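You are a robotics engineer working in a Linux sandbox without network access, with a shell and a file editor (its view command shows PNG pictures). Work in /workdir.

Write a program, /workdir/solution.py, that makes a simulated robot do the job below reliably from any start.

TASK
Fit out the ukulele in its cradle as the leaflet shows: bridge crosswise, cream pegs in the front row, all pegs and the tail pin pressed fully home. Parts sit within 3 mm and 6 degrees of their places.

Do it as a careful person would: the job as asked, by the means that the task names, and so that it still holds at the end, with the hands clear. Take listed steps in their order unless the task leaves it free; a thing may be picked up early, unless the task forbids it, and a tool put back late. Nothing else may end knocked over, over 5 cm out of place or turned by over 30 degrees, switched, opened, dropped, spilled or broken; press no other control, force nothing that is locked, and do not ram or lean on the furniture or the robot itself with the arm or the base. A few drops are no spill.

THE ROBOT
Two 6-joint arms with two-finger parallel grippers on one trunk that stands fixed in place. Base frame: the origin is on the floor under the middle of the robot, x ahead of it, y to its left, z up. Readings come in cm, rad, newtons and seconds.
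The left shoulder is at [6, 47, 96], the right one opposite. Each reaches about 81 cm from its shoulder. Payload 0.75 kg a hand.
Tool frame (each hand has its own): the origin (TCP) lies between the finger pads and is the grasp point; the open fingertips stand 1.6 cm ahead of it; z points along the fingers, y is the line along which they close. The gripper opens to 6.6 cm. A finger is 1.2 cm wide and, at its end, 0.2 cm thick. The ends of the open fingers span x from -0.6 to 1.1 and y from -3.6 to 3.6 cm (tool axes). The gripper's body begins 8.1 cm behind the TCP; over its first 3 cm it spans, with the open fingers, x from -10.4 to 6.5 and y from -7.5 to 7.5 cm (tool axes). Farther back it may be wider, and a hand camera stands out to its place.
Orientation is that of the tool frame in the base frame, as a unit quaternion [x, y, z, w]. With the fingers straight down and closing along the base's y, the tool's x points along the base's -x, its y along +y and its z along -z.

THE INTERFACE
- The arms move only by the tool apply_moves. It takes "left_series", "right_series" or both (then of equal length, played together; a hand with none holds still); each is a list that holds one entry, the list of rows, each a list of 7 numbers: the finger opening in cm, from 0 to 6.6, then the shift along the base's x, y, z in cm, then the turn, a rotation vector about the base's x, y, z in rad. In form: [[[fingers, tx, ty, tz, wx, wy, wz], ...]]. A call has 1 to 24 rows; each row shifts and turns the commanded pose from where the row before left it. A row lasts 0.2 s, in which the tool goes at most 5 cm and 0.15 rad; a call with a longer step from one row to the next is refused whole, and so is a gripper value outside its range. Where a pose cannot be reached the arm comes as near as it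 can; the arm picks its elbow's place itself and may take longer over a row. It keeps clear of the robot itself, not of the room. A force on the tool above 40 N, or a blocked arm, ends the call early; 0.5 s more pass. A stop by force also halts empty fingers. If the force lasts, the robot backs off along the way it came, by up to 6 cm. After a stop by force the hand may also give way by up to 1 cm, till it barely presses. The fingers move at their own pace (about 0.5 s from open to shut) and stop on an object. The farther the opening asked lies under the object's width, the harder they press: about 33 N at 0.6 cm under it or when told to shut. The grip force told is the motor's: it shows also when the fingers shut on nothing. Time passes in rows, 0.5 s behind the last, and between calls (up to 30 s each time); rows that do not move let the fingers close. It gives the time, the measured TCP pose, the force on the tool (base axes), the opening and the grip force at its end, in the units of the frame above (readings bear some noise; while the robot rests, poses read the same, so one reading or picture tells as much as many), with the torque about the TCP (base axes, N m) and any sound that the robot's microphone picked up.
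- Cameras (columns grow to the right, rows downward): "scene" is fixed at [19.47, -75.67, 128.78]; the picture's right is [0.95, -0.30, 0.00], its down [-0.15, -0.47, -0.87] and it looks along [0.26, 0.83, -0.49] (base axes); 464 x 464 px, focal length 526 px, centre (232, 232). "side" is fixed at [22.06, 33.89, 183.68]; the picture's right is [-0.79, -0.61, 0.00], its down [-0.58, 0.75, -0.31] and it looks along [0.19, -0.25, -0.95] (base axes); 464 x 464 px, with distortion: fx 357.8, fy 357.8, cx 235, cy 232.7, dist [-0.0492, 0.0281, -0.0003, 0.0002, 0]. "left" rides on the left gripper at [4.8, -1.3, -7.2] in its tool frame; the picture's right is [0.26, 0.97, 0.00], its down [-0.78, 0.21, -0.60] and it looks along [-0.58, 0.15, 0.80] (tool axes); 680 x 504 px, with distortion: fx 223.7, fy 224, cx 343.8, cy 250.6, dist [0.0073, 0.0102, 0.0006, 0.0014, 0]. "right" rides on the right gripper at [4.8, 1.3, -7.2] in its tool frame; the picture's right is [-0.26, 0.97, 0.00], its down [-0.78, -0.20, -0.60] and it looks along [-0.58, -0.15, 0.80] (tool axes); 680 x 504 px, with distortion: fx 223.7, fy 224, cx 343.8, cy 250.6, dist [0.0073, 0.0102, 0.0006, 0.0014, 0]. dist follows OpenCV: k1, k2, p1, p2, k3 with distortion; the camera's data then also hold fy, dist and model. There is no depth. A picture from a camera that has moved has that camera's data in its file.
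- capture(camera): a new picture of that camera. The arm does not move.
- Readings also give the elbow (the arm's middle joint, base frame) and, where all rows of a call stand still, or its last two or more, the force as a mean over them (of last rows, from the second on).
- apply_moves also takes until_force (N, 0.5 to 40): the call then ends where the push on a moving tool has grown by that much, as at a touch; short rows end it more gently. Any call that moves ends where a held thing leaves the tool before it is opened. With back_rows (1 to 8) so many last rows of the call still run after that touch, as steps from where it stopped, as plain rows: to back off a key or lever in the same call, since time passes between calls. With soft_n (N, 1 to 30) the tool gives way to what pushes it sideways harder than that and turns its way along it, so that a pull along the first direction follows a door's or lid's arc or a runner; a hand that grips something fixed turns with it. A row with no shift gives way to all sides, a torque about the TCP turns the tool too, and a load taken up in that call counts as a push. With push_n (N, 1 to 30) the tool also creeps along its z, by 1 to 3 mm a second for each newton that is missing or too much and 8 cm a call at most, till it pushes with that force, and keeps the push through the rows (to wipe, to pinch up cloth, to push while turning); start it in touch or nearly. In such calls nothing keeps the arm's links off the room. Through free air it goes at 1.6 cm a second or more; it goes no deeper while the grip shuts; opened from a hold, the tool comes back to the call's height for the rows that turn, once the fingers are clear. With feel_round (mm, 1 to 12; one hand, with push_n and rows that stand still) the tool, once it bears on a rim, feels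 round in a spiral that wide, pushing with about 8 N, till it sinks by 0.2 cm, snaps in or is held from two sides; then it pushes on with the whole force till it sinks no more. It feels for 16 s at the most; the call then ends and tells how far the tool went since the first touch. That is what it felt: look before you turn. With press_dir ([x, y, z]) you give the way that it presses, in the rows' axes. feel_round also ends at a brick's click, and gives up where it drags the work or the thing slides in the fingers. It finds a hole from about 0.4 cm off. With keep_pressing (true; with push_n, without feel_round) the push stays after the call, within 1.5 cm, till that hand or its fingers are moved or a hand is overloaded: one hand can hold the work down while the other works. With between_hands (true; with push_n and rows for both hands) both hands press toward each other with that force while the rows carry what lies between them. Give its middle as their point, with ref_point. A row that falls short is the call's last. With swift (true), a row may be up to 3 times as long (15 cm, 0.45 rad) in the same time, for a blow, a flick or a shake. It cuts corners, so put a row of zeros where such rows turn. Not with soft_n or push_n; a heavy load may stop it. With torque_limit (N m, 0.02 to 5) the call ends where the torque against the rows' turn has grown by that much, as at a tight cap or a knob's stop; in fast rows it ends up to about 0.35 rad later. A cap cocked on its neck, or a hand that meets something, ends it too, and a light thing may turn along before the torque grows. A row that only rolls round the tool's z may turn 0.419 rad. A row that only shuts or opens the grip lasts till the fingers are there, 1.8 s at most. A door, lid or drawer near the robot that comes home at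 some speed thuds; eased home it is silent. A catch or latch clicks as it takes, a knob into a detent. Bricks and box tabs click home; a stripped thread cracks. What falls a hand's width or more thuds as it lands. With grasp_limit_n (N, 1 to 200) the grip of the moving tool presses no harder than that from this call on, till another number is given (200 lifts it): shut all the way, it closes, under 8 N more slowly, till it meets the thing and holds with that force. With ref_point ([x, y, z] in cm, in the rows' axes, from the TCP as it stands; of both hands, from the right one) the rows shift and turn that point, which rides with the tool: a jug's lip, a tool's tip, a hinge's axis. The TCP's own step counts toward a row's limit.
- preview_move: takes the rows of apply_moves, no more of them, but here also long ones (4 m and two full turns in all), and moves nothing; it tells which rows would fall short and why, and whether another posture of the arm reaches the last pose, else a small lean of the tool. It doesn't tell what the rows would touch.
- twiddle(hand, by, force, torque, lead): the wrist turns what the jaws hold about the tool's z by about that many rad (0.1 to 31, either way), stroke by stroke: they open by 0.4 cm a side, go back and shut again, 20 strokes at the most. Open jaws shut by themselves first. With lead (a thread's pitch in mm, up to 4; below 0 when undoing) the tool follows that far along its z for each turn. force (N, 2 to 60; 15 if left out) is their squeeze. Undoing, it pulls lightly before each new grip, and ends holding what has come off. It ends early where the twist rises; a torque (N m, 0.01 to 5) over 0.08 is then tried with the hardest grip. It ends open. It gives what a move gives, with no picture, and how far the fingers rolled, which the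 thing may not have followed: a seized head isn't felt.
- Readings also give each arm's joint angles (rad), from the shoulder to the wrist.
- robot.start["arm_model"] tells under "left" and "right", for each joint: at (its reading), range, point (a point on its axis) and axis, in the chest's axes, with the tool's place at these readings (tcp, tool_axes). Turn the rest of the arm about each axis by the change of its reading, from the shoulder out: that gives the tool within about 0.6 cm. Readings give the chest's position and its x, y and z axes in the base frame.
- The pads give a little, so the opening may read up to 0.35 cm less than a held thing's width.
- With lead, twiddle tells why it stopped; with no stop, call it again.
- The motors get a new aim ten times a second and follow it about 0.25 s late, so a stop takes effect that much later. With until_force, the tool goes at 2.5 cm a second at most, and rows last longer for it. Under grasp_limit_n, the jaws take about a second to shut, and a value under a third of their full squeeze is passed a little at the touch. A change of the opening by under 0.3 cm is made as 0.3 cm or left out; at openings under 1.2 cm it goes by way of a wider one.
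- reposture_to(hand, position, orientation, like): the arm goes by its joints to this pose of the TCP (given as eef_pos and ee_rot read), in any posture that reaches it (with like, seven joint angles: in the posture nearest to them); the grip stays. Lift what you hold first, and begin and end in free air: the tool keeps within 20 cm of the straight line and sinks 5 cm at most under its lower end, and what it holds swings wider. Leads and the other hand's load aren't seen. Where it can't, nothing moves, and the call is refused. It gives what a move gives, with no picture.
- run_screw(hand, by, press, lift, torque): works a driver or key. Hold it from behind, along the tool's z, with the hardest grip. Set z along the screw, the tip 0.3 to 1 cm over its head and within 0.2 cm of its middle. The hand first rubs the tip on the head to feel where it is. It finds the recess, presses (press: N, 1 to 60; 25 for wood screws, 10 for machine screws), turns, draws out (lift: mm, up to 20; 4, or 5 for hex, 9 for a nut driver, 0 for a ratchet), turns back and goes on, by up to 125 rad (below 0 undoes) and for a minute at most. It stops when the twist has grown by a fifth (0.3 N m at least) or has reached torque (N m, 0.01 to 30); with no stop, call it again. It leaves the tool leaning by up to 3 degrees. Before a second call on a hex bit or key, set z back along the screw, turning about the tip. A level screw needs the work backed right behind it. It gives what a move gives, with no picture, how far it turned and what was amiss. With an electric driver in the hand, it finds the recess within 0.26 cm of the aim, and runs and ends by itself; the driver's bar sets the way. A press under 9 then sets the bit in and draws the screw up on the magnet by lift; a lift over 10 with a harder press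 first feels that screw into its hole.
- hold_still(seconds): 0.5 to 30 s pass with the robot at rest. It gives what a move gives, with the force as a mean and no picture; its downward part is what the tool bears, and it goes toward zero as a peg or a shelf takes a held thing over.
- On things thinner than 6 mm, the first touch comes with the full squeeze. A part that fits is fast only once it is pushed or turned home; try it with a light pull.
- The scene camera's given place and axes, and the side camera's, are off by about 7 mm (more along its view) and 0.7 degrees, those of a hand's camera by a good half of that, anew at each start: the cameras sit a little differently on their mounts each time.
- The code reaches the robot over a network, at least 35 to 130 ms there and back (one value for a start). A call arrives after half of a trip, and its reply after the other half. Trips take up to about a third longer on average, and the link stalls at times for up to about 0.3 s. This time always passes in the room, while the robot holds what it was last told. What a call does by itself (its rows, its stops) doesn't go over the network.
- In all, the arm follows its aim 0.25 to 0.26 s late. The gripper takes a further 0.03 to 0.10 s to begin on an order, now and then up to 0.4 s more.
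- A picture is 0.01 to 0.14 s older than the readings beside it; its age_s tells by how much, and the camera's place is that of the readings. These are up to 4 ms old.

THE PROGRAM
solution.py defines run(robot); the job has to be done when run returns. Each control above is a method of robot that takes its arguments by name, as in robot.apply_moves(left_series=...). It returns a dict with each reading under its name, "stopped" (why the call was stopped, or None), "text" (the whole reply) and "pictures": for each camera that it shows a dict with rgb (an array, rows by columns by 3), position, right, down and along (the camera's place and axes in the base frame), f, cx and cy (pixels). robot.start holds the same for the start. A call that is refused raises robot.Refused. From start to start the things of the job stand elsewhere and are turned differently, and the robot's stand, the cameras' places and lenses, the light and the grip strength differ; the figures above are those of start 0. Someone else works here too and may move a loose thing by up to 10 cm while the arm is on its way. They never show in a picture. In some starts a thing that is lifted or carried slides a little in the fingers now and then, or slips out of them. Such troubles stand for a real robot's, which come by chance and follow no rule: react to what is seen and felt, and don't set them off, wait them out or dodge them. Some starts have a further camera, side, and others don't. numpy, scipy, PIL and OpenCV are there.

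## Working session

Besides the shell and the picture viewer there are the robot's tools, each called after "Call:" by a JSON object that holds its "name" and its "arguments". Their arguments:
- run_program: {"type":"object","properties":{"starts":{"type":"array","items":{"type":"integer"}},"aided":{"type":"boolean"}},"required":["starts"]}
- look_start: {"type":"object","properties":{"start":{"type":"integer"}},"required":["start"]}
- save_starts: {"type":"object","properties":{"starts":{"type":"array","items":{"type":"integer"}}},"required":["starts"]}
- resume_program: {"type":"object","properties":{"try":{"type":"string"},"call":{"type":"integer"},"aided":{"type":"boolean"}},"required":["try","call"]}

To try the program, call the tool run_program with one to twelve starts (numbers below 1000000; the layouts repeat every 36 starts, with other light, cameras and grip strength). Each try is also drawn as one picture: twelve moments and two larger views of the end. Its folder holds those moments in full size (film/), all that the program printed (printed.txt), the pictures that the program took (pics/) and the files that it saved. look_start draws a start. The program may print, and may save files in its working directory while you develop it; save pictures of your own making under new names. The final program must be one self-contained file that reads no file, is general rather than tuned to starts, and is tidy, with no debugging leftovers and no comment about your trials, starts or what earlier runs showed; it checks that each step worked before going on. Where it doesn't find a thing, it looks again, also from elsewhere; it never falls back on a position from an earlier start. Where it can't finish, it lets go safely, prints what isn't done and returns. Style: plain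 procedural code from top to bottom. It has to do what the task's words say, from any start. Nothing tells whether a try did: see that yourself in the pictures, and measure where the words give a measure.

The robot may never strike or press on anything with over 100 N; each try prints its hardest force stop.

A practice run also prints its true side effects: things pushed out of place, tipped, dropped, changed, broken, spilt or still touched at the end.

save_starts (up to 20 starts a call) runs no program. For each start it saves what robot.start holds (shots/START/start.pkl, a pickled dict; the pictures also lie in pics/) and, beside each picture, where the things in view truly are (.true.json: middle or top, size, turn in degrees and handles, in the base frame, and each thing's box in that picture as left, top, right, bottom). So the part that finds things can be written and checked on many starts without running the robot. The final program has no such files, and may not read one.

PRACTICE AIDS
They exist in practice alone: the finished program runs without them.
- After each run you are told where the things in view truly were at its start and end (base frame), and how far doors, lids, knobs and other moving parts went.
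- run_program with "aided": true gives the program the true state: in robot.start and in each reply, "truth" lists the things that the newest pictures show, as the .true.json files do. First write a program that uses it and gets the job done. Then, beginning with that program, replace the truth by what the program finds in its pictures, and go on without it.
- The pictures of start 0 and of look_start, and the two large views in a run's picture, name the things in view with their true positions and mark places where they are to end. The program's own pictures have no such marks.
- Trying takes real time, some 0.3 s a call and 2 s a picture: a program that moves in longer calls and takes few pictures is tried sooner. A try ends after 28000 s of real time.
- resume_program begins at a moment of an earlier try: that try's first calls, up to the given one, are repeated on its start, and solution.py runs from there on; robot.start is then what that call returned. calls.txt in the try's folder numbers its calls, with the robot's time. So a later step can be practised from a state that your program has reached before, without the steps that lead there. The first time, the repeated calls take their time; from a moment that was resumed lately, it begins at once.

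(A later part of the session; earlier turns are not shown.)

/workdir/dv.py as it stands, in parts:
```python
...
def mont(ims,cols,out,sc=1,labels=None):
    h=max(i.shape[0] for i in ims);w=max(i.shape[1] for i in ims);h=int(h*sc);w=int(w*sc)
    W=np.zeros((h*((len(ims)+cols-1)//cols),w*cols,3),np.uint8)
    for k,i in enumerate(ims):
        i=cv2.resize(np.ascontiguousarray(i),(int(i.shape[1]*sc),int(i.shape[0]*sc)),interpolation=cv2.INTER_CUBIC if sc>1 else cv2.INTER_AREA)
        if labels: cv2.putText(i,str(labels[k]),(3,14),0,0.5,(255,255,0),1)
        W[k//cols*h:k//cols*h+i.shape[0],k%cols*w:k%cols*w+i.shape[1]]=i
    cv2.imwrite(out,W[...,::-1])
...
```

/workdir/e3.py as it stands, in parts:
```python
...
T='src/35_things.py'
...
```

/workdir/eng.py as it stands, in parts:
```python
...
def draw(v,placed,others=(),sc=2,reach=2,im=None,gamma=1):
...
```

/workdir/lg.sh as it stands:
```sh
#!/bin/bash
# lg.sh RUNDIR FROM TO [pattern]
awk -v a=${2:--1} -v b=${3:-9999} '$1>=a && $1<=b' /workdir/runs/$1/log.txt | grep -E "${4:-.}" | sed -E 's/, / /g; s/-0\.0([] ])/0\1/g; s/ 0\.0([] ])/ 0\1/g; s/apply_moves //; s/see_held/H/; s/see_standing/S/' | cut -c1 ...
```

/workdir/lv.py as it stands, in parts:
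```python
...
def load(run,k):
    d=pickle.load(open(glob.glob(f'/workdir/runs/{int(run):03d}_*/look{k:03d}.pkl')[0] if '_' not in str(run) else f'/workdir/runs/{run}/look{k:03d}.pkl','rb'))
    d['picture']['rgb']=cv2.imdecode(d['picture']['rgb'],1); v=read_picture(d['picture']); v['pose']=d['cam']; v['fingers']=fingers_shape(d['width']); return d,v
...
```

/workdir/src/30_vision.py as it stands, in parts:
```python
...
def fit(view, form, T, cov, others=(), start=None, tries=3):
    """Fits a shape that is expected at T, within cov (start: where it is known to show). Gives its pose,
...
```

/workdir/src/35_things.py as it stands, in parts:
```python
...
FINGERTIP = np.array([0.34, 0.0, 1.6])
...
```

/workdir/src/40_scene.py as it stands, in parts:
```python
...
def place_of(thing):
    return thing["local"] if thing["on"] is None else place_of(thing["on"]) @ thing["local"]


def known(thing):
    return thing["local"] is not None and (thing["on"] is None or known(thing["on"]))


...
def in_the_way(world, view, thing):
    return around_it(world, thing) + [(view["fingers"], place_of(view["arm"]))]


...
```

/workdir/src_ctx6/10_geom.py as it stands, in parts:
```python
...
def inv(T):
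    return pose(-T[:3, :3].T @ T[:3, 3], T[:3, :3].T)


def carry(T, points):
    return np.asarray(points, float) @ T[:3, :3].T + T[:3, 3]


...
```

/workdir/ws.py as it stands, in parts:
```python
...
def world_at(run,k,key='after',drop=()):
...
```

```bash
cd /workdir; ./lg.sh 019_start2 21 71 | grep -v sink; cat t11.py; cat ws.py; cat eng.py
```

```text
22 S True [45.43 32.17 74.05] uku 0.62/272 nut 0.99/85 nut 0.99/85
23 S True [45.42 32.18 74.05] uku 0.56/111 nut 0.99/90 nut 0.99/90
24 H -15.78 +41.42 h -1.27 -1.19 r -2.6 +0.9 -2.9 F [-2 0 -11] w 3.48 [0.97 0 2.61] uku 0.55/128 nut 0.99/79
24 pick nut True left cost 4.04 w 3.6 tilt 25.0 True
25 H -12.92 +11.53 h -1.76 -1.71 r +0.8 +0.1 -89.4 F [-2 3 5] w 3.48 [0.96 0 2.62] uku 0.45/91 nut 1.00/80
26 H -12.91 +11.22 h -2.68 -2.66 r +0.5 -0.1 -89.7 F [-18 21 5] w 3.48 [0.95 0 2.62] uku 0.41/72 nut 1.00/79
27 set_down True [48.0 2.0 74.04] [48.05 2.14 73.88] 2.87 uku 0.70/121 nut 1.00/81 nut 1.00/81
28 S True [48.04 2.15 73.93] uku 0.75/132 nut 0.81/76 nut 0.81/76
29 S True [48.04 2.15 73.9] uku 0.69/85 nut 0.74/63 nut 0.74/63
30 H -12.02 +11.63 h -0.71 -0.58 r -3.0 -0.4 +85.7 F [16 14 -9] w 0.67 [1.31 -0.2 2.49] uku 0.71/87 nut 0.64/34 nut 0.74/49
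30 pick nut True right cost 3.02 w 0.8 tilt 36.03 False
31 H +0.47 -0.39 h +1.56 +1.75 r -2.5 +2.6 -2.6 F [3 4 5] w 0.67 [1.3 -0.21 2.51] uku 0.92/355 nut 0.73/48 nut 0.81/47
32 H +0.04 -0.19 h +0.82 +1.12 r -4.1 +3.8 -0.2 F [12 8 -2] w 0.67 [1.28 -0.21 2.54] uku 0.91/419 nut 0.66/43 nut 0.83/39
32 line_up 5 +0.04 -0.19 h +0.82 +1.12 r -4.1 +3.8 -0.2
33 H +0.54 -0.10 h +0.04 +0.24 r -0.8 +3.0 -1.5 F [-4 -9 7] w 0.67 [1.23 -0.21 2.5] uku 0.93/452 nut 0.43/28 nut 0.63/32
34 H -0.03 -0.21 h +0.75 +0.97 r -3.9 +2.6 +0.0 F [21 18 -8] w 0.67 [1.2 -0.22 2.58] uku 0.92/441 nut 0.69/45 nut 0.75/45
34 line_up 6 -0.03 -0.21 h +0.75 +0.97 r -3.9 +2.6 +0.0
35 H +0.53 -0.11 h +0.03 +0.18 r -1.8 +2.0 -1.6 F [2 -11 10] w 0.67 [1.19 -0.21 2.58] uku 0.91/439 nut 0.64/41 nut 0.66/42
36 H -0.30 -0.24 h +0.21 +0.57 r -4.4 +4.7 -0.2 F [-17 -17 4] w 0.67 [1.2 -0.22 2.57] uku 0.92/458 nut 0.66/43 nut 0.85/44
37 H -0.09 -0.21 h +0.69 +0.99 r -4.0 +3.9 0 F [22 18 -8] w 0.67 [1.2 -0.22 2.57] uku 0.92/456 nut 0.65/42 nut 0.63/41
37 line_up 9 -0.09 -0.21 h +0.69 +0.99 r -4.0 +3.9 -0.0
38 H +0.64 -0.12 h +0.01 +0.21 r -1.4 +2.8 -1.6 F [-8 -16 8] w 0.68 [1.18 -0.22 2.57] uku 0.92/428 nut 0.60/39 nut 0.62/40
39 H -0.21 +0.27 h +0.93 +1.23 r -4.0 +3.9 +0.1 F [-17 -17 6] w 0.68 [1.19 -0.22 2.55] uku 0.93/453 nut 0.71/46 nut 0.85/28
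39 line_up 6 -0.21 +0.27 h +0.93 +1.23 r -4.0 +3.9 +0.1
40 H +0.80 +0.26 h +0.91 +1.10 r -2.3 +2.5 -0.2 F [5 7 9] w 0.68 [1.18 -0.22 2.56] uku 0.92/398 nut 0.74/48 nut 0.72/47
41 H -0.29 +0.28 h +0.92 +1.20 r -3.5 +3.7 +0.3 F [13 13 3] w 0.68 [1.18 -0.22 2.57] uku 0.94/459 nut 0.71/46 nut 0.86/37
41 line_up 5 -0.29 +0.28 h +0.92 +1.20 r -3.5 +3.7 +0.3
42 H +0.61 +0.29 h +0.89 +1.07 r -1.4 +2.5 -0.3 F [2 8 13] w 0.68 [1.17 -0.22 2.57] uku 0.92/432 nut 0.74/48 nut 0.71/46
43 H -0.02 +0.15 h +0.88 +1.15 r -3.7 +3.4 +0.2 F [7 7 9] w 0.68 [1.16 -0.22 2.58] uku 0.93/443 nut 0.66/43 nut 0.86/30
43 line_up 5 -0.02 +0.15 h +0.88 +1.15 r -3.7 +3.4 +0.2
44 H +0.75 +0.27 h +0.88 +1.05 r -2.4 +2.0 +0.6 F [-11 -7 11] w 0.68 [1.14 -0.22 2.58] uku 0.92/439 nut 0.69/45 nut 0.71/46
45 H -0.14 +0.21 h +0.90 +1.16 r -3.9 +3.4 0 F [-6 -5 7] w 0.68 [1.13 -0.22 2.58] uku 0.93/454 nut 0.66/43 nut 0.88/30
45 line_up 5 -0.14 +0.21 h +0.90 +1.16 r -3.9 +3.4 -0.0
46 H +0.61 +0.28 h +0.87 +1.07 r -2.9 +2.4 +0.4 F [-8 -3 11] w 0.68 [1.12 -0.23 2.58] uku 0.93/470 nut 0.71/47 nut 0.75/42
47 H -0.13 -0.03 h +0.90 +1.17 r -3.9 +3.5 +0.1 F [16 15 3] w 0.68 [1.11 -0.23 2.58] uku 0.93/451 nut 0.59/39 nut 0.73/35
47 line_up 5 -0.13 -0.03 h +0.90 +1.17 r -3.9 +3.5 +0.1
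48 H +0.58 +0.33 h +0.84 +1.03 r -2.5 +2.5 +0.5 F [-11 -7 13] w 0.68 [1.11 -0.23 2.58] uku 0.91/444 nut 0.68/44 nut 0.69/45
49 H -0.07 +0.21 h +0.86 +1.14 r -3.7 +3.7 0 F [12 12 4] w 0.68 [1.1 -0.23 2.58] uku 0.93/457 nut 0.62/40 nut 0.88/30
49 line_up 5 -0.07 +0.21 h +0.86 +1.14 r -3.7 +3.7 -0.0
50 H +0.80 +0.35 h +0.82 +1.00 r -2.1 +2.3 +0.4 F [-9 -1 15] w 0.68 [1.1 -0.23 2.57] uku 0.92/460 nut 0.63/41 nut 0.66/43
51 H -0.15 -0.09 h +0.87 +1.14 r -4.0 +3.5 0 F [19 15 -4] w 0.68 [1.08 -0.23 2.57] uku 0.94/460 nut 0.57/37 nut 0.79/34
51 line_up 2 -0.15 -0.09 h +0.87 +1.14 r -4.0 +3.5 -0.0
52 H +0.42 +0.55 h +0.80 +0.97 r -2.1 +2.1 +0.5 F [-4 -2 14] w 0.68 [1.07 -0.23 2.57] uku 0.93/472 nut 0.56/34 nut 0.66/42
52 enter ----- nut False 318
53 H -12.74 +11.64 h -2.91 -2.81 r -1.4 -1.2 -86.8 F [1 0 5] w 0.68 [1.08 -0.24 2.57] uku 0.99/112 nut 0.66/43 nut 0.67/44
54 H -12.17 +11.95 h -2.75 -2.73 r +1.1 -0.9 -86.9 F [14 11 -2] w 0.68 [1.08 -0.24 2.56] uku 0.97/114 nut 0.63/41 nut 0.64/42
55 set_down True [48.04 2.15 73.9] [47.76 1.93 73.79] 1.78 uku 0.81/106 nut 0.76/63 nut 0.76/63
56 S True [47.8 2.04 73.82] uku 0.87/185 nut 0.78/72 nut 0.78/72
57 S False None nut 0.20/13 nut 0.49/41 nut 0.15/6
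57 pick nut False right cost 6.35 w 0.8 tilt 36.04 False
60 find nut True [47.8 1.91 74.06] 0.01
61 S True [47.79 1.91 74.05] uku 0.89/192 nut 0.83/77 nut 0.83/77
62 S True [47.79 1.91 74.05] uku 0.93/112 nut 0.71/60 nut 0.71/60
63 H -12.13 +12.03 h -0.09 -0.06 r +0.5 +0.1 -79.0 F [22 19 -9] w 0.67 [1.32 0 2.71] uku 0.79/140 nut 0.82/47
63 pick nut True right cost 8.52 w 0.8 tilt 36.04 False
64 H +0.42 -0.24 h +1.65 +1.78 r -1.7 +1.7 -2.2 F [3 4 4] w 0.67 [1.32 -0.01 2.72] uku 0.93/373 nut 0.89/51
65 H -0.27 -0.00 h +0.61 +0.91 r -4.0 +3.9 +0.0 F [-18 -18 3] w 0.67 [1.31 -0.01 2.72] uku 0.94/436 nut 0.95/37
65 line_up 3 -0.27 -0.00 h +0.61 +0.91 r -4.0 +3.9 +0.0
65 call 521 {'stopped': 'stopped in row 2 (right hand): the force on the tool passed its limit at 40 N (the readings are from after the stop); the commanded pose is now t
66 H +0.17 -0.01 h -0.52 -0.08 r -4.9 +6.0 +0.4 F [0 2 2] w 0.67 [1.33 -0.07 2.78] uku 0.94/440 nut 0.55/17 nut 0.90/27
66 enter ----- nut True 21
66 push_in 0 +0.17 -0.01 h -0.52 -0.08 r -4.9 +6.0 +0.4
67 inspect nut True proud 0.08 -0.00 +0.01 h -0.53 -0.52 r -0.8 +0.0 0 uku 1.00/337 nut 0.89/48
69 press 6
70 inspect nut True proud 0.04 -0.01 +0.02 h -0.60 -0.56 r -2.5 +0.1 +0.1 uku 0.92/490 nut 0.77/33 nut 0.79/37
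70 fit_part ===== nut True 452 calls; now 539 t 697.7 cpu 47.7 wall 725.17
71 S True [43.57 43.01 74.55] blo 0.94/267 sad 0.80/47 sad 0.80/47
"""t11.py RUN thing looks : refit with the prior of the time, and with hand slack"""
from ws import *
run,name=sys.argv[1],sys.argv[2].replace('_',' ')
for k in sys.argv[3:]:
    w,v,D=world_at(run,int(k)); t=w['things'][name]; kd=kind(name)
    old=[f for f in D['fits'] if f[0]==kd]
    if not old: print(k,'no fit'); continue
    _,T,cov,f0=old[0]
    # camera as it was before the corrections
    T=v['pose']@inv(v['pose'])@T; A=v['arm']['local']; t0=time.time()
    others=in_the_way(w,v,t); Tn=place_of(t) if known(t) else T
    a=fit(v,t['form'],Tn,cov,others); b=fit(v,t['form'],Tn,cov+lever(spread(0.7,2.5),Tn[:3,3]-A[:3,3]),others)
    sh=lambda f:(inv(f['pose'])@A-inv(Tn)@A)[:3,3].round(2)
    print(k,'old %.2f/%d'%(f0['share'],f0['count']),'new %.2f/%d'%(a['share'],a['count']),sh(a),'slack %.2f/%d'%(b['share'],b['count']),sh(b),'%.1fs'%(time.time()-t0))
"""rebuilds a world from a saved look"""
from lv import *
class R: pass
def world_at(run,k,key='after',drop=()):
    D,v=load(run,k); r=R(); r.start=pickle.load(open('/workdir/shots/0/start.pkl','rb')); w=set_up(r); A=D[key]
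    arm=w['things'][D['hand']]; table=w['things']['table']; table['local']=D['after']['table']; w['cov'][table['slot'],table['slot']]=spread([0,0,0.05],0)
    arm['mount']=inv(D['after'][D['hand']])@D['cam']; arm['width']=D['width']
    put(w,arm,D['after'][D['hand']],spread(0.15,0.4) if np.abs(D['after'].get('ukulele',np.eye(4))-D['before'].get('ukulele',np.eye(4))).max()>0 else spread(0.4,1.2))
    for n,T in A.items():
        t=w['things'][n]
        if 'form' in t and n not in drop: put(w,t,T,spread(0.05,0.3),table)
    v.update(arm=arm,placed=True); return w,v,D
def explain(w,v,name):
    t=w['things'][name]; t['local']=None; H=height_map(w,t); table=w['things']['table']; slant=t.get('slant',np.array([0.02,0.2,0.2])); rough=0.4+np.ptp(corners_of(t['form']))/40
    for T in guesses(w,v,t,H):
        cam=sway(w,table,T[:3,3])-sway(w,v['arm'],T[:3,3]); cov=spread([rough,rough,slant[0]],[*slant[1:],10],about(2,heading(T)*DEG))+cam@w['cov']@cam.T
        f=fit(v,t['form'],T,cov,in_the_way(w,v,t),tries=1); print('  guess',T[:3,3].round(1),round(heading(T)),round(lean(T)),'->',f['pose'][:3,3].round(1),round(heading(f['pose'])),'%.2f/%d worth %.2f'%(f['share'],f['count'],worth(t,f)))
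if __name__=='__main__':
    for k in sys.argv[3:]:
        w,v,D=world_at(sys.argv[1],int(k)); print(k); explain(w,v,sys.argv[2])
import sys,glob,time; sys.path.insert(0,'/workdir')
for _f in sorted(glob.glob('/workdir/src/[0-7]*.py')): exec(compile(open(_f).read(),_f,'exec'))
from dv import *
np.set_printoptions(precision=3,suppress=True,linewidth=170)
def vw(p):
    v=read_picture(p); R,t=camof(p); u,_,w=np.linalg.svd(R); v['pose']=pose(t,u@w); return v
def draw(v,placed,others=(),sc=2,reach=2,im=None,gamma=1):
    if im is None: im=cv2.resize((255*(v["rgb"]/255)**gamma).clip(0,255).astype(np.uint8),None,fx=sc,fy=sc,interpolation=cv2.INTER_CUBIC)
    s=edge_samples(v,placed,others,step=max(1.2,5/sc))
    if len(s['pixels']):
        o,q=find_edges(v,s,reach)
        for p,oo,qq in zip(s['pixels'],o,q):
            c=(0,255,255) if qq>0.25 and abs(oo)<1 else (255,0,255)
            cv2.circle(im,tuple(int(x) for x in np.round(((p+0.5)*sc-0.5)*16)),10,c,-1,cv2.LINE_AA,4)
    return im
def cropat(v,im,P,r,sc,size=400):
    c=(project(v,np.array(P,float))*sc).astype(int); R=int(r*sc); c=np.clip(c,0,[im.shape[1],im.shape[0]])
    im=np.pad(im,((R,R),(R,R),(0,0))); return cv2.resize(im[c[1]:c[1]+2*R,c[0]:c[0]+2*R][::-1,::-1],(size,size),interpolation=cv2.INTER_AREA)
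def ortho2(v,xr,yr,z,s,T=np.eye(4)):
    ys=np.arange(yr[1],yr[0],-1/s); xs=np.arange(xr[1],xr[0],-1/s)
    Y,X=np.meshgrid(ys,xs); P=carry(T,np.stack([X,Y,0*X+z],-1)); uv=project(v,P).astype(np.float32)
    uv[carry(inv(v['pose']),P)[...,2]<0.5]=-9
    return cv2.remap(v['rgb'],uv,None,cv2.INTER_CUBIC).clip(0,255).astype(np.uint8)
from scipy.spatial import cKDTree
def ba(build,P,free,items,reaches=(4,3,2,2),psig=0.5,say=True,eps=0.02):
    """items: list of dict(view, T, cov, others, [tie]); build(P)->shape (or build(P,item)). Refines P and each T."""
    P=dict(P); P0=dict(P); n=len(free)
    for it in items: it.setdefault('T0',it['T'].copy())
    for reach in reaches:
        H=np.eye(n)/psig**2; g=np.array([(P0[k]-P[k])/psig**2 for k in free]); keep=[]; res=[]
        bb=(lambda P,it:build(P,it)) if build.__code__.co_argcount==2 else None
        if not bb: base=build(P); pert=[build({**P,k:P[k]+eps}) for k in free]
        for it in items:
            v=it['view'];T=it['T']
            if bb: base=bb(P,it); pert=[bb({**P,k:P[k]+eps},it) for k in free]
            s=edge_samples(v,[(base,T)],it.get('others',()),step=2)
            if len(s['pixels'])<8: keep.append(None); continue
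            o,q=find_edges(v,s,reach); J=np.einsum('ni,nij->nj',s['outward'],pixel_rates(v,s['points'],T[:3,3]))
            K=np.zeros((len(o),n))
            for j,f in enumerate(pert):
                s2=edge_samples(v,[(f,T)],(),step=0.5,margin=0.5)
                dd,ii=cKDTree(np.c_[s2['pixels'],3*s2['outward']]).query(np.c_[s['pixels'],3*s['outward']])
                K[:,j]=np.where(dd<2.5,((s2['pixels'][ii]-s['pixels'])*s2['outward'][ii]).sum(1)/eps,0)
            keep.append((J,K,o,q*s['weight'],np.linalg.inv(it['cov']),twist_to(it['T0'],T)))
        dp=np.zeros(n); dts=[np.zeros(6) for _ in items]
        for sc in np.geomspace(0.6*reach,0.25*reach,6):
            Hh=H.copy();gg=g.copy();tmp=[];res=[]
            for kk,dt in zip(keep,dts):
                if kk is None: tmp.append(None); continue
                J,K,o,w0,pr,gone=kk; r=o-J@dt-K@dp; w=w0/(1+(r/sc)**2)**2; res.append(r[w0>0.1])
                A=(J.T*w)@J+pr;B=(J.T*w)@K;a=(J.T*w)@o-pr@gone;Ai=np.linalg.inv(A)
                Hh+=(K.T*w)@K-B.T@Ai@B;gg+=(K.T*w)@o-B.T@Ai@a;tmp.append((Ai,B,a))
            dp=np.linalg.solve(Hh,gg); dts=[np.zeros(6) if t is None else t[0]@(t[2]-t[1]@dp) for t in tmp]
        for k,x in zip(free,dp): P[k]+=x
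        for it,dt in zip(items,dts): it['T']=twisted(it['T'],dt)
        if say: print('reach',reach,'mad',np.median(abs(np.concatenate(res))).round(3),len(np.concatenate(res)))
    sd=np.sqrt(np.diag(np.linalg.inv(Hh)))
    print(', '.join(f'{k}={P[k]:.3f}({s:.3f})' for k,s in zip(free,sd)))
    return P
import json
class Fake:
    def __init__(s,start): s.start=start
    def capture(s,camera): return dict(pictures={camera:s.next})
def truth(st):
    out={}
    for f in glob.glob(f'/workdir/shots/{st}/pics/*.true.json'):
        for t in json.load(open(f))['things']: out[t['name'],tuple(t['centre'])]=t
    return list(out.values())
```

```bash
cd /workdir; ./lg.sh 019_start6 62 112 | grep -v sink | cut -c1-150; rm -f v/a.png; python3 lv.py 019_start6 94 95 96 97 full n=2
```

```text
62 call 287 {'heard': 'snap'}
62 press 22
63 inspect tail pin True proud 0.05 -0.01 +0.00 h -1.31 -1.30 r -0.3 -1.1 0 uku 0.89/653 tai 0.67/61 tai 0.68/63
63 fit_part ===== tail pin True 83 calls; now 291 t 453.1 cpu 46.97 wall 450.15
64 S True [49.32 26.59 74.13] uku 0.28/24 med 0.82/124 med 0.82/124
65 S False None uku 0.20/11 med 0.41/67 med 0.29/48
65 pick medallion 1 False left cost 3.56 w 2.8 tilt 43.83 False
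66 find medallion 1 True [49.19 26.55 74.11] 0.01
67 S True [49.22 26.56 74.11] uku 0.36/31 med 0.85/132 med 0.85/132
68 S False None med 0.45/73 med 0.25/42 med 0.15/38
68 pick medallion 1 False left cost 3.5 w 2.8 tilt 43.82 False
69 find medallion 1 True [49.29 26.58 74.11] 0.01
70 S True [49.33 26.59 74.11] uku 0.38/29 med 0.85/133 med 0.85/133
71 S False None uku 0.12/6 med 0.30/53 med 0.23/44
71 pick medallion 1 False left cost 3.44 w 2.8 tilt 43.81 False
72 find medallion 1 True [49.16 26.55 74.11] 0.01
73 S True [49.2 26.56 74.11] uku 0.36/29 med 0.87/135 med 0.87/135
74 S False None med 0.42/69 med 0.24/44 med 0.15/37
74 pick medallion 1 False left cost 3.52 w 2.8 tilt 43.8 False
75 find medallion 1 True [49.17 26.53 74.11] 0.01
76 S True [49.2 26.53 74.11] uku 0.36/32 med 0.86/136 med 0.86/136
77 S False None med 0.31/55 med 0.10/25 med 0.16/29
77 pick medallion 1 False left cost 3.48 w 2.8 tilt 43.79 False
78 find medallion 1 True [49.12 26.53 74.11] 0.01
79 S True [49.16 26.55 74.11] uku 0.26/22 med 0.86/135 med 0.86/135
80 S False None med 0.23/46 med 0.12/33 med 0.24/48
80 pick medallion 1 False left cost 3.53 w 2.8 tilt 43.78 False
81 find medallion 1 True [49.17 26.54 74.11] 0.01
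82 S True [49.2 26.55 74.11] uku 0.24/22 med 0.86/136 med 0.86/136
83 S False None med 0.45/72 med 0.36/61 med 0.19/28
83 pick medallion 1 False left cost 3.5 w 2.8 tilt 43.77 False
84 find medallion 1 True [49.17 26.54 74.11] 0.01
85 S True [49.21 26.56 74.11] uku 0.38/29 med 0.83/134 med 0.83/134
86 S True [49.21 26.56 74.11] med 0.26/42 med 0.11/25 med 0.51/80
87 H -25.30 +13.90 h -1.20 -1.14 r -0.8 -1.0 +0.0 F [18 -3 -11] w 2.62 [0.94 0 2.21] uku 0.32/18 med 0.52/47 med 0.73/32
87 pick medallion 1 True left cost 3.5 w 2.8 tilt 43.76 False
88 H -0.11 -0.34 h +1.26 +1.56 r -4.6 +4.0 -0.1 F [-1 2 5] w 2.62 [0.94 0 2.21] med 0.35/22 med 0.33/22 med 0.32/19
89 H +0.20 +0.01 h +0.76 +1.02 r +0.0 +5.3 +0.0 F [-21 20 4] w 2.62 [0.94 0 2.21] med 0.32/22 med 0.36/24 med 0.34/26
89 line_up 2 +0.20 +0.01 h +0.76 +1.02 r +0.0 +5.3 +0.0
90 H +0.06 -0.08 h -0.52 -0.21 r +0.4 +6.4 +0.1 F [-24 23 8] w 2.62 [0.94 0 2.21] uku 0.78/492 med 0.47/23 med 0.45/21
90 enter ----- medallion 1 True 10
90 push_in 3 +0.07 -0.06 h -0.53 -0.23 r +0.2 +6.1 +0.1
91 inspect medallion 1 True proud 0.16 -0.01 -0.02 h -0.47 -0.44 r +0.3 -0.7 0 uku 0.90/556 med 0.91/122
91 fit_part ===== medallion 1 True 85 calls; now 376 t 637.5 cpu 65.23 wall 589.44
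92 S True [39.49 -21.74 74.11] uku 0.56/149 med 0.88/125 med 0.88/125
93 S True [39.49 -21.74 74.11] uku 0.49/62 med 0.88/122 med 0.88/122
94 H -24.44 -5.46 h -0.87 -0.83 r -0.7 -0.3 0 F [8 10 -9] w 2.62 [0.85 0.01 2.21] uku 0.55/76 med 0.87/112
94 pick medallion 2 True right cost 1.32 w 2.8 tilt 29.19 False
95 H -0.21 -0.15 h +1.24 +1.57 r +0.0 +6.6 -0.2 F [-13 -11 6] w 2.59 [0.85 0.01 2.21] uku 0.43/188 med 0.77/91 med 0.78/91
96 H +0.13 -0.18 h +1.24 +1.41 r +3.3 +0.7 +0.0 F [-22 -17 8] w 2.59 [0.78 0.02 2.2] uku 0.36/173 med 0.48/56 med 0.76/88
97 H +0.17 +0.06 h +1.17 +1.35 r +3.6 +0.1 +0.1 F [20 13 17] w 2.62 [0.69 0.04 2.19] uku 0.46/217 med 0.55/67 med 0.81/102
97 call 403 {'stopped': 'stopped in row 5 (right hand): the force on the tool passed its limit at 40 N (the readings are from after the stop); the com
98 H +0.03 +0.17 h +2.45 +2.58 r +2.5 +1.0 +0.0 F [12 10 3] w 2.62 [0.7 0.04 2.17] uku 0.44/210 med 0.82/105
98 call 406 {'stopped': 'stopped in row 7 (right hand): the force on the tool passed its limit at 40 N (the readings are from after the stop); the com
99 H -1.68 +0.43 h +1.78 +2.09 r +1.0 +6.4 -0.1 F [16 14 -2] w 2.62 [0.68 0.03 2.16] uku 0.58/220 med 0.79/98 med 0.83/106
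99 call 409 {'stopped': 'stopped in row 7 (right hand): the force on the tool passed its limit at 40 N (the readings are from after the stop); the com
100 H -1.35 +0.01 h +3.25 +3.49 r +0.3 +4.9 -0.1 F [-23 -20 0] w 2.62 [0.68 0.03 2.15] uku 0.88/237 med 0.78/97 med 0.86/116
100 call 412 {'stopped': 'stopped in row 7 (right hand): the force on the tool passed its limit at 40 N (the readings are from after the stop); the co
101 H -1.89 -0.12 h +0.76 +1.05 r +0.1 +6.1 -0.1 F [23 20 -3] w 2.62 [0.67 0.03 2.15] uku 0.91/220 med 0.79/99 med 0.83/107
101 line_up 21 -1.89 -0.12 h +0.76 +1.05 r +0.1 +6.1 -0.1
102 H -1.96 -0.10 h +1.11 +1.38 r +0.3 +5.6 -0.1 F [23 20 -3] w 2.62 [0.65 0.02 2.15] uku 0.79/264 med 0.80/101
102 enter ----- medallion 2 False 22
103 H -24.62 -5.25 h -1.67 -1.63 r -0.7 +0.4 +0.0 F [2 3 6] w 2.62 [0.65 0.02 2.15] uku 0.37/98 med 0.83/110
104 H -24.35 -5.32 h -2.80 -2.74 r -1.1 -0.3 0 F [-1 -2 5] w 2.62 [0.64 0.02 2.14] uku 0.42/93 med 0.82/107
105 set_down True [39.49 -21.74 74.11] [39.48 -22.34 73.9] 1.39 uku 0.55/106 med 0.83/112 med 0.83/112
106 S True [39.46 -22.34 73.94] uku 0.58/108 med 0.89/127 med 0.89/127
107 S True [39.46 -22.34 73.94] uku 0.46/67 med 0.88/123 med 0.88/123
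108 H -25.08 -5.98 h -1.24 -1.16 r -1.7 +0.4 0 F [6 5 -10] w 2.62 [0.78 0.02 2.37] uku 0.45/68 med 0.90/118
108 pick medallion 2 True right cost 1.13 w 2.8 tilt 24.23 False
109 H -0.98 +0.68 h +0.24 +0.71 r +1.2 +9.6 -0.3 F [5 5 6] w 2.62 [0.79 0.02 2.35] uku 0.59/283 med 0.83/101
110 H -0.00 +0.16 h +0.77 +1.07 r +0.6 +6.1 -0.1 F [25 20 -6] w 2.62 [0.8 0.03 2.35] uku 0.77/306 med 0.81/98
110 line_up 3 -0.00 +0.16 h +0.77 +1.07 r +0.6 +6.1 -0.1
111 H -0.04 +0.02 h -0.46 -0.37 r +1.3 +1.2 0 F [13 9 12] w 2.62 [0.77 0.02 2.28] uku 0.76/262 med 0.70/70 med 0.94/96
111 enter ----- medallion 2 True 11
111 push_in 3 -0.01 +0.01 h -0.40 -0.32 r +1.1 +1.2 -0.0
112 inspect medallion 2 True proud 0.17 -0.00 -0.00 h -0.48 -0.43 r +0.1 -1.0 0 uku 0.86/456 med 0.94/109
112 fit_part ===== medallion 2 True 90 calls; now 466 t 773.2 cpu 76.3 wall 725.39
```

View /workdir/v/a.png

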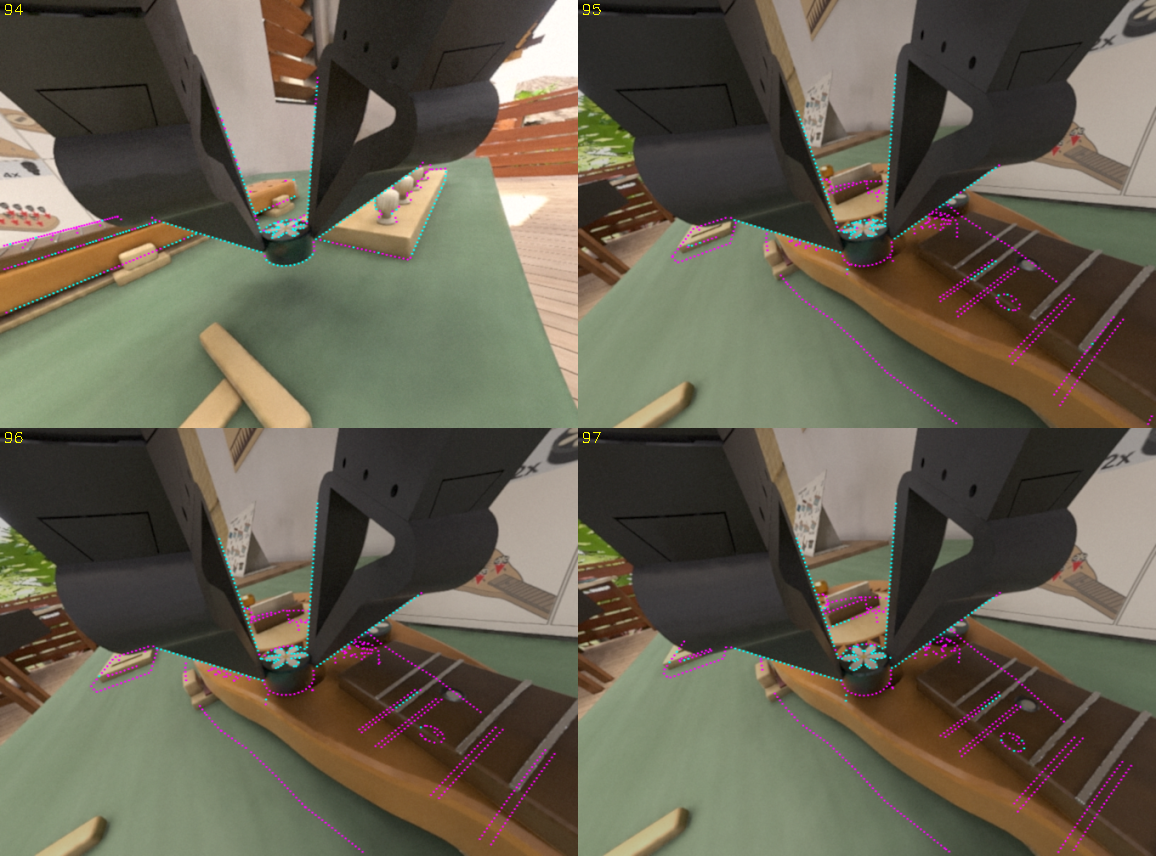

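```bash
cd /workdir; cat > t25.py <<'E'
from eng import *
import pickle,collections
rows=[]
for d in sorted(glob.glob('runs/01[89]_start*')):
    prev={}
    for f in sorted(glob.glob(d+'/look*.pkl')):
        D=pickle.load(open(f,'rb')); u=[x for x in D['fits'] if x[0]=='ukulele']
        if not u or 'ukulele' not in D['before']: continue
        F=u[0][3]; h=D['hand']; A=inv(D['after']['ukulele'])@D['after'][h]; tip=carry(A,FINGERTIP)
        B=inv(u[0][1])@F['pose']; corr=np.linalg.norm(carry(B,tip)-tip)
        near=abs(tip[0])<6 and -48<tip[1]<12 and tip[2]<7
        held=[n for n in D['after'] if n in D['before'] and n[:3] in 'sou fre nut sad tai med bla cre' and np.linalg.norm(D['after'][n][:3,3]-carry(D['after'][h],FINGERTIP))<9]
        rows.append((d[5:],int(f[-7:-4]),h,F['share'],F['count'],corr,near,tip,prev.get(h,[])[-3:]))
        if F['share']>0.55 and F['count']>=12: prev.setdefault(h,[]).append((round(F['share'],2),F['count']))
pickle.dump(rows,open('uk.pkl','wb'))
N=[r for r in rows if r[6]]; print(len(rows),len(N),'near shares',np.percentile([r[3] for r in N],[1,2,5,10,25,50]).round(2))
for r in N:
    if r[3]<0.66: print(r[0],r[1],'%.2f/%d corr %.2f'%r[3:6],r[7].round(1))
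print('big corrections')
for r in rows:
    if r[5]>1.1 and r[3]>0.75 and r[4]>150: print(r[0],r[1],'%.2f/%d corr %.2f'%r[3:6],r[6],r[8])
print(np.percentile([r[5] for r in N if r[3]>0.75],[50,75,90,95,99]))
E
python3 t25.py 2>&1 | head -120
```

```text
2287 1285 near shares [0.45 0.52 0.6  0.67 0.76 0.85]
018_start0 143 0.59/163 corr 0.02 [ -2.2 -41.4   2.4]
018_start0 144 0.64/161 corr 0.03 [ -2.2 -41.5   2. ]
018_start0 147 0.62/157 corr 0.01 [ -1.9 -41.4   3.4]
018_start0 157 0.60/139 corr 0.01 [ -2.3 -44.4   2.3]
018_start0 158 0.55/141 corr 0.02 [ -2.3 -44.5   2.3]
018_start0 162 0.64/144 corr 0.03 [ -1.9 -44.1   5.4]
018_start29 23 0.53/90 corr 0.07 [  0.2 -23.1   1.9]
018_start29 24 0.42/31 corr 0.02 [ -0.  -23.1   0.7]
018_start29 140 0.66/197 corr 0.02 [ -2.1 -41.3   3.3]
018_start29 142 0.66/159 corr 0.01 [ -2.2 -41.4   1.9]
018_start29 154 0.61/139 corr 0.03 [ -2.2 -44.4   3.5]
018_start29 155 0.54/129 corr 0.05 [ -2.2 -44.4   2.5]
018_start29 156 0.48/116 corr 0.06 [ -2.2 -44.5   1.9]
018_start29 157 0.60/144 corr 0.05 [ -2.3 -44.5   5.4]
018_start29 158 0.62/145 corr 0.05 [ -2.4 -44.6   4.8]
018_start29 159 0.63/137 corr 0.05 [ -2.4 -44.6   3.3]
018_start5 17 0.56/69 corr 0.03 [ -0.  -21.1   2.9]
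018_start5 18 0.58/71 corr 0.04 [  0.1 -21.1   2.1]
018_start5 19 0.49/83 corr 0.03 [  0. -21.   1.]
018_start5 20 0.60/136 corr 0.04 [  0.1 -21.1   4.3]
018_start5 146 0.40/77 corr 0.46 [ -2.3 -44.4   4. ]
018_start5 147 0.56/73 corr 0.46 [ -2.1 -45.    3.3]
018_start5 150 0.61/103 corr 0.01 [ -2.2 -44.5   2.1]
018_start5 151 0.62/85 corr 0.05 [ -2.3 -44.5   5.4]
018_start8 197 0.64/142 corr 0.02 [ -1.9 -44.3   3.4]
019_start1 24 0.64/275 corr 0.02 [  0.1 -29.7   1.8]
019_start1 32 0.63/289 corr 0.05 [  0.1 -29.7   1.8]
019_start1 34 0.62/276 corr 0.01 [  0.1 -29.7   1.8]
019_start1 36 0.63/269 corr 0.05 [  0.1 -29.8   1.7]
019_start1 38 0.65/288 corr 0.01 [  0.1 -29.6   1.6]
019_start1 53 0.64/302 corr 0.03 [ -0.  -29.6   1.3]
019_start1 55 0.59/263 corr 0.04 [ -0.1 -29.4   1.2]
019_start1 56 0.64/331 corr 0.03 [  0.  -29.5   1.7]
019_start1 57 0.62/278 corr 0.03 [ -0.1 -29.5   1.3]
019_start1 58 0.62/328 corr 0.03 [  0.2 -29.4   1.9]
019_start1 59 0.58/275 corr 0.01 [  0.  -29.4   1.2]
019_start1 60 0.63/334 corr 0.03 [  0.  -29.4   1.8]
019_start1 61 0.63/306 corr 0.03 [ -0.1 -29.4   1.3]
019_start1 62 0.64/335 corr 0.02 [  0.1 -29.5   1.7]
019_start1 63 0.55/254 corr 0.02 [  0.1 -29.6   1.2]
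019_start1 64 0.60/318 corr 0.03 [  0.2 -29.3   1.9]
019_start1 65 0.62/283 corr 0.03 [ -0.1 -29.4   1.2]
019_start1 66 0.65/340 corr 0.05 [  0.1 -29.5   1.8]
019_start1 67 0.65/288 corr 0.03 [ -0.1 -29.5   1.2]
019_start1 68 0.62/326 corr 0.02 [  0.2 -29.3   2. ]
019_start1 69 0.58/287 corr 0.04 [  0.1 -29.4   1.2]
019_start1 70 0.63/332 corr 0.02 [ -0.  -29.4   1.7]
019_start1 71 0.61/298 corr 0.02 [ -0.1 -29.3   1.3]
019_start1 81 0.64/212 corr 0.05 [  0.  -29.9   1.7]
019_start1 82 0.62/195 corr 0.05 [ -0.  -29.9   1.2]
019_start1 83 0.63/199 corr 0.04 [ -0.1 -29.9   1.8]
019_start1 84 0.60/184 corr 0.02 [ -0.1 -29.9   1.3]
019_start1 87 0.62/194 corr 0.02 [  0.  -30.    1.3]
019_start1 89 0.65/209 corr 0.03 [  0.  -29.8   1.3]
019_start1 91 0.62/198 corr 0.04 [ -0.  -29.9   1.3]
019_start1 92 0.66/219 corr 0.04 [  0.1 -29.9   1.8]
019_start1 93 0.62/190 corr 0.02 [  0.1 -29.9   1.3]
019_start1 95 0.63/197 corr 0.03 [ -0.1 -29.8   1.2]
019_start1 96 0.65/212 corr 0.03 [ -0.  -30.    1.7]
019_start1 97 0.57/160 corr 0.03 [ -0.1 -30.1   1.1]
019_start1 105 0.62/117 corr 0.14 [  1.1 -29.3   6.9]
019_start1 310 0.57/133 corr 0.06 [ -1.9 -44.1   5. ]
019_start1 311 0.53/122 corr 0.03 [ -2.  -44.2   3.5]
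019_start1 312 0.61/112 corr 0.01 [ -2.2 -44.3   5.3]
019_start10 17 0.45/60 corr 0.08 [ -0.  -21.2   2.9]
019_start10 18 0.52/66 corr 0.08 [  0.  -21.1   1.9]
019_start10 19 0.51/89 corr 0.07 [ -0.  -21.1   0.8]
019_start10 20 0.56/133 corr 0.15 [ -0.1 -21.1   4.1]
019_start10 86 0.43/305 corr 0.48 [ 2.1 -7.8  1.8]
019_start10 87 0.45/330 corr 0.49 [ 2.  -7.7  1.7]
019_start10 88 0.45/361 corr 0.47 [ 1.9 -7.6  1.6]
019_start10 89 0.50/353 corr 0.47 [ 2.1 -8.3  2.2]
019_start10 169 0.64/193 corr 0.43 [ -2.1 -41.3   4.5]
019_start10 172 0.61/132 corr 0.06 [ -2.3 -41.5   1.9]
019_start10 177 0.53/176 corr 0.24 [ -2.5 -44.4   4.1]
019_start10 178 0.60/183 corr 0.25 [ -2.1 -44.7   3.4]
019_start10 180 0.60/148 corr 0.03 [ -2.3 -44.5   1.9]
019_start10 181 0.60/96 corr 0.06 [ -2.3 -44.6   5.4]
019_start11 17 0.47/68 corr 0.05 [  0.1 -21.    2.9]
019_start11 18 0.49/71 corr 0.08 [  0.1 -21.    2. ]
019_start11 19 0.42/73 corr 0.05 [ -0.  -21.    0.8]
019_start11 20 0.62/144 corr 0.10 [  0.3 -21.    4.4]
019_start4 21 0.39/52 corr 0.03 [ -0.1 -22.9   3.1]
019_start4 22 0.44/48 corr 0.03 [  0.2 -22.9   1.9]
019_start4 23 0.28/52 corr 0.05 [ -0.1 -22.9   0.8]
019_start4 24 0.51/118 corr 0.07 [  0.1 -22.9   4.5]
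019_start4 75 0.65/198 corr 0.04 [-0.   8.3  1.6]
019_start4 76 0.60/139 corr 0.05 [-0.   8.4  0.7]
019_start4 102 0.52/307 corr 0.07 [-2.5 -8.3  0.4]
019_start6 17 0.47/56 corr 0.13 [  0.  -21.2   2.9]
019_start6 18 0.40/62 corr 0.14 [  0.3 -21.1   2.2]
019_start6 19 0.43/67 corr 0.11 [ -0.1 -21.1   0.7]
019_start6 20 0.53/124 corr 0.13 [  0.1 -21.2   4.3]
019_start6 95 0.43/188 corr 1.56 [-2.7 -8.6  2.2]
019_start6 96 0.36/173 corr 1.58 [-2.4 -8.5  2.1]
019_start6 97 0.46/217 corr 1.44 [-2.5 -8.3  1.9]
019_start6 98 0.44/210 corr 1.43 [-3.6 -9.2  2. ]
019_start6 99 0.58/220 corr 1.26 [ -5.2 -10.4   0.8]
019_start6 109 0.59/283 corr 1.11 [-3.7 -8.6  1.3]
019_start6 172 0.57/190 corr 0.43 [ -2.7 -41.4   3.8]
019_start6 180 0.58/174 corr 0.40 [ -2.6 -44.3   4.1]
019_start6 182 0.52/124 corr 0.03 [ -2.4 -44.6   2.4]
019_start6 183 0.54/118 corr 0.07 [ -2.4 -44.7   1.8]
019_start6 185 0.52/144 corr 0.33 [ -2.2 -44.8   4.9]
019_start6 186 0.57/135 corr 0.29 [ -2.  -44.8   3.4]
019_start7 19 0.58/65 corr 0.07 [ -0.1 -21.    3.1]
019_start7 21 0.61/86 corr 0.01 [ -0.1 -21.    0.9]
019_start7 22 0.63/144 corr 0.03 [  0.2 -21.    4.7]
019_start9 19 0.60/60 corr 0.06 [  0.1 -21.2   2.9]
019_start9 20 0.56/60 corr 0.02 [  0.3 -21.1   2.2]
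019_start9 21 0.45/66 corr 0.02 [  0.  -21.2   0.7]
019_start9 22 0.56/125 corr 0.02 [ -0.  -21.1   4.5]
019_start9 74 0.53/341 corr 0.15 [ 3.  -8.2  0.6]
019_start9 154 0.52/120 corr 0.02 [ -2.2 -44.5   2.3]
019_start9 155 0.66/125 corr 0.03 [ -2.3 -44.5   1.7]
019_start9 157 0.60/140 corr 0.04 [ -2.4 -44.7   4.8]
019_start9 158 0.56/135 corr 0.03 [ -2.2 -44.6   3.4]
019_start9 159 0.60/146 corr 0.06 [ -2.3 -44.6   5.1]
big corrections
```

```bash
cd /workdir; cat > t26.py <<'E'
"""t26.py run:look ... : the ukulele's fit, redone"""
from ws import *
ims=[]
for a in sys.argv[1:]:
    run,k=a.split(':'); w,v,D=world_at(run,int(k)); u=w['things']['ukulele']; _,T,cov,f0=[f for f in D['fits'] if f[0]=='ukulele'][0]
    arm=v['arm']; acc=f0['share']>0.55
    if not acc:
        M=T@inv(f0['pose'])
        for t in w['things'].values():
            if known(t) and t is not arm and 'form' in t and np.linalg.norm(place_of(t)[:3,3]-carry(arm['local'],FINGERTIP))<2.2: t['local']=inv(place_of(t['on']))@M@place_of(t)
        arm['local']=M@arm['local']; v['pose']=M@v['pose']
    o=in_the_way(w,v,u); f=fit(v,u['form'],place_of(u),cov,o); print(a,'old %.2f/%d new %.2f/%d'%(f0['share'],f0['count'],f['share'],f['count']))
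    ims.append(draw(v,[(u['form'],f['pose'])],o,sc=2,gamma=0.8)[::-1,::-1][230:900,200:1200])
mont(ims,2,'/workdir/v/a.png',0.75,sys.argv[1:])
E
rm -f v/a.png; python3 t26.py 019_start6:95 019_start10:86 019_start6:182 018_start5:146 019_start9:74 019_start4:22
```

```text
019_start6:95 old 0.43/188 new 0.82/183
019_start10:86 old 0.43/305 new 0.33/273
019_start6:182 old 0.52/124 new 0.59/130
018_start5:146 old 0.40/77 new 0.70/98
019_start9:74 old 0.53/341 new 0.76/347
019_start4:22 old 0.44/48 new 0.55/47
```

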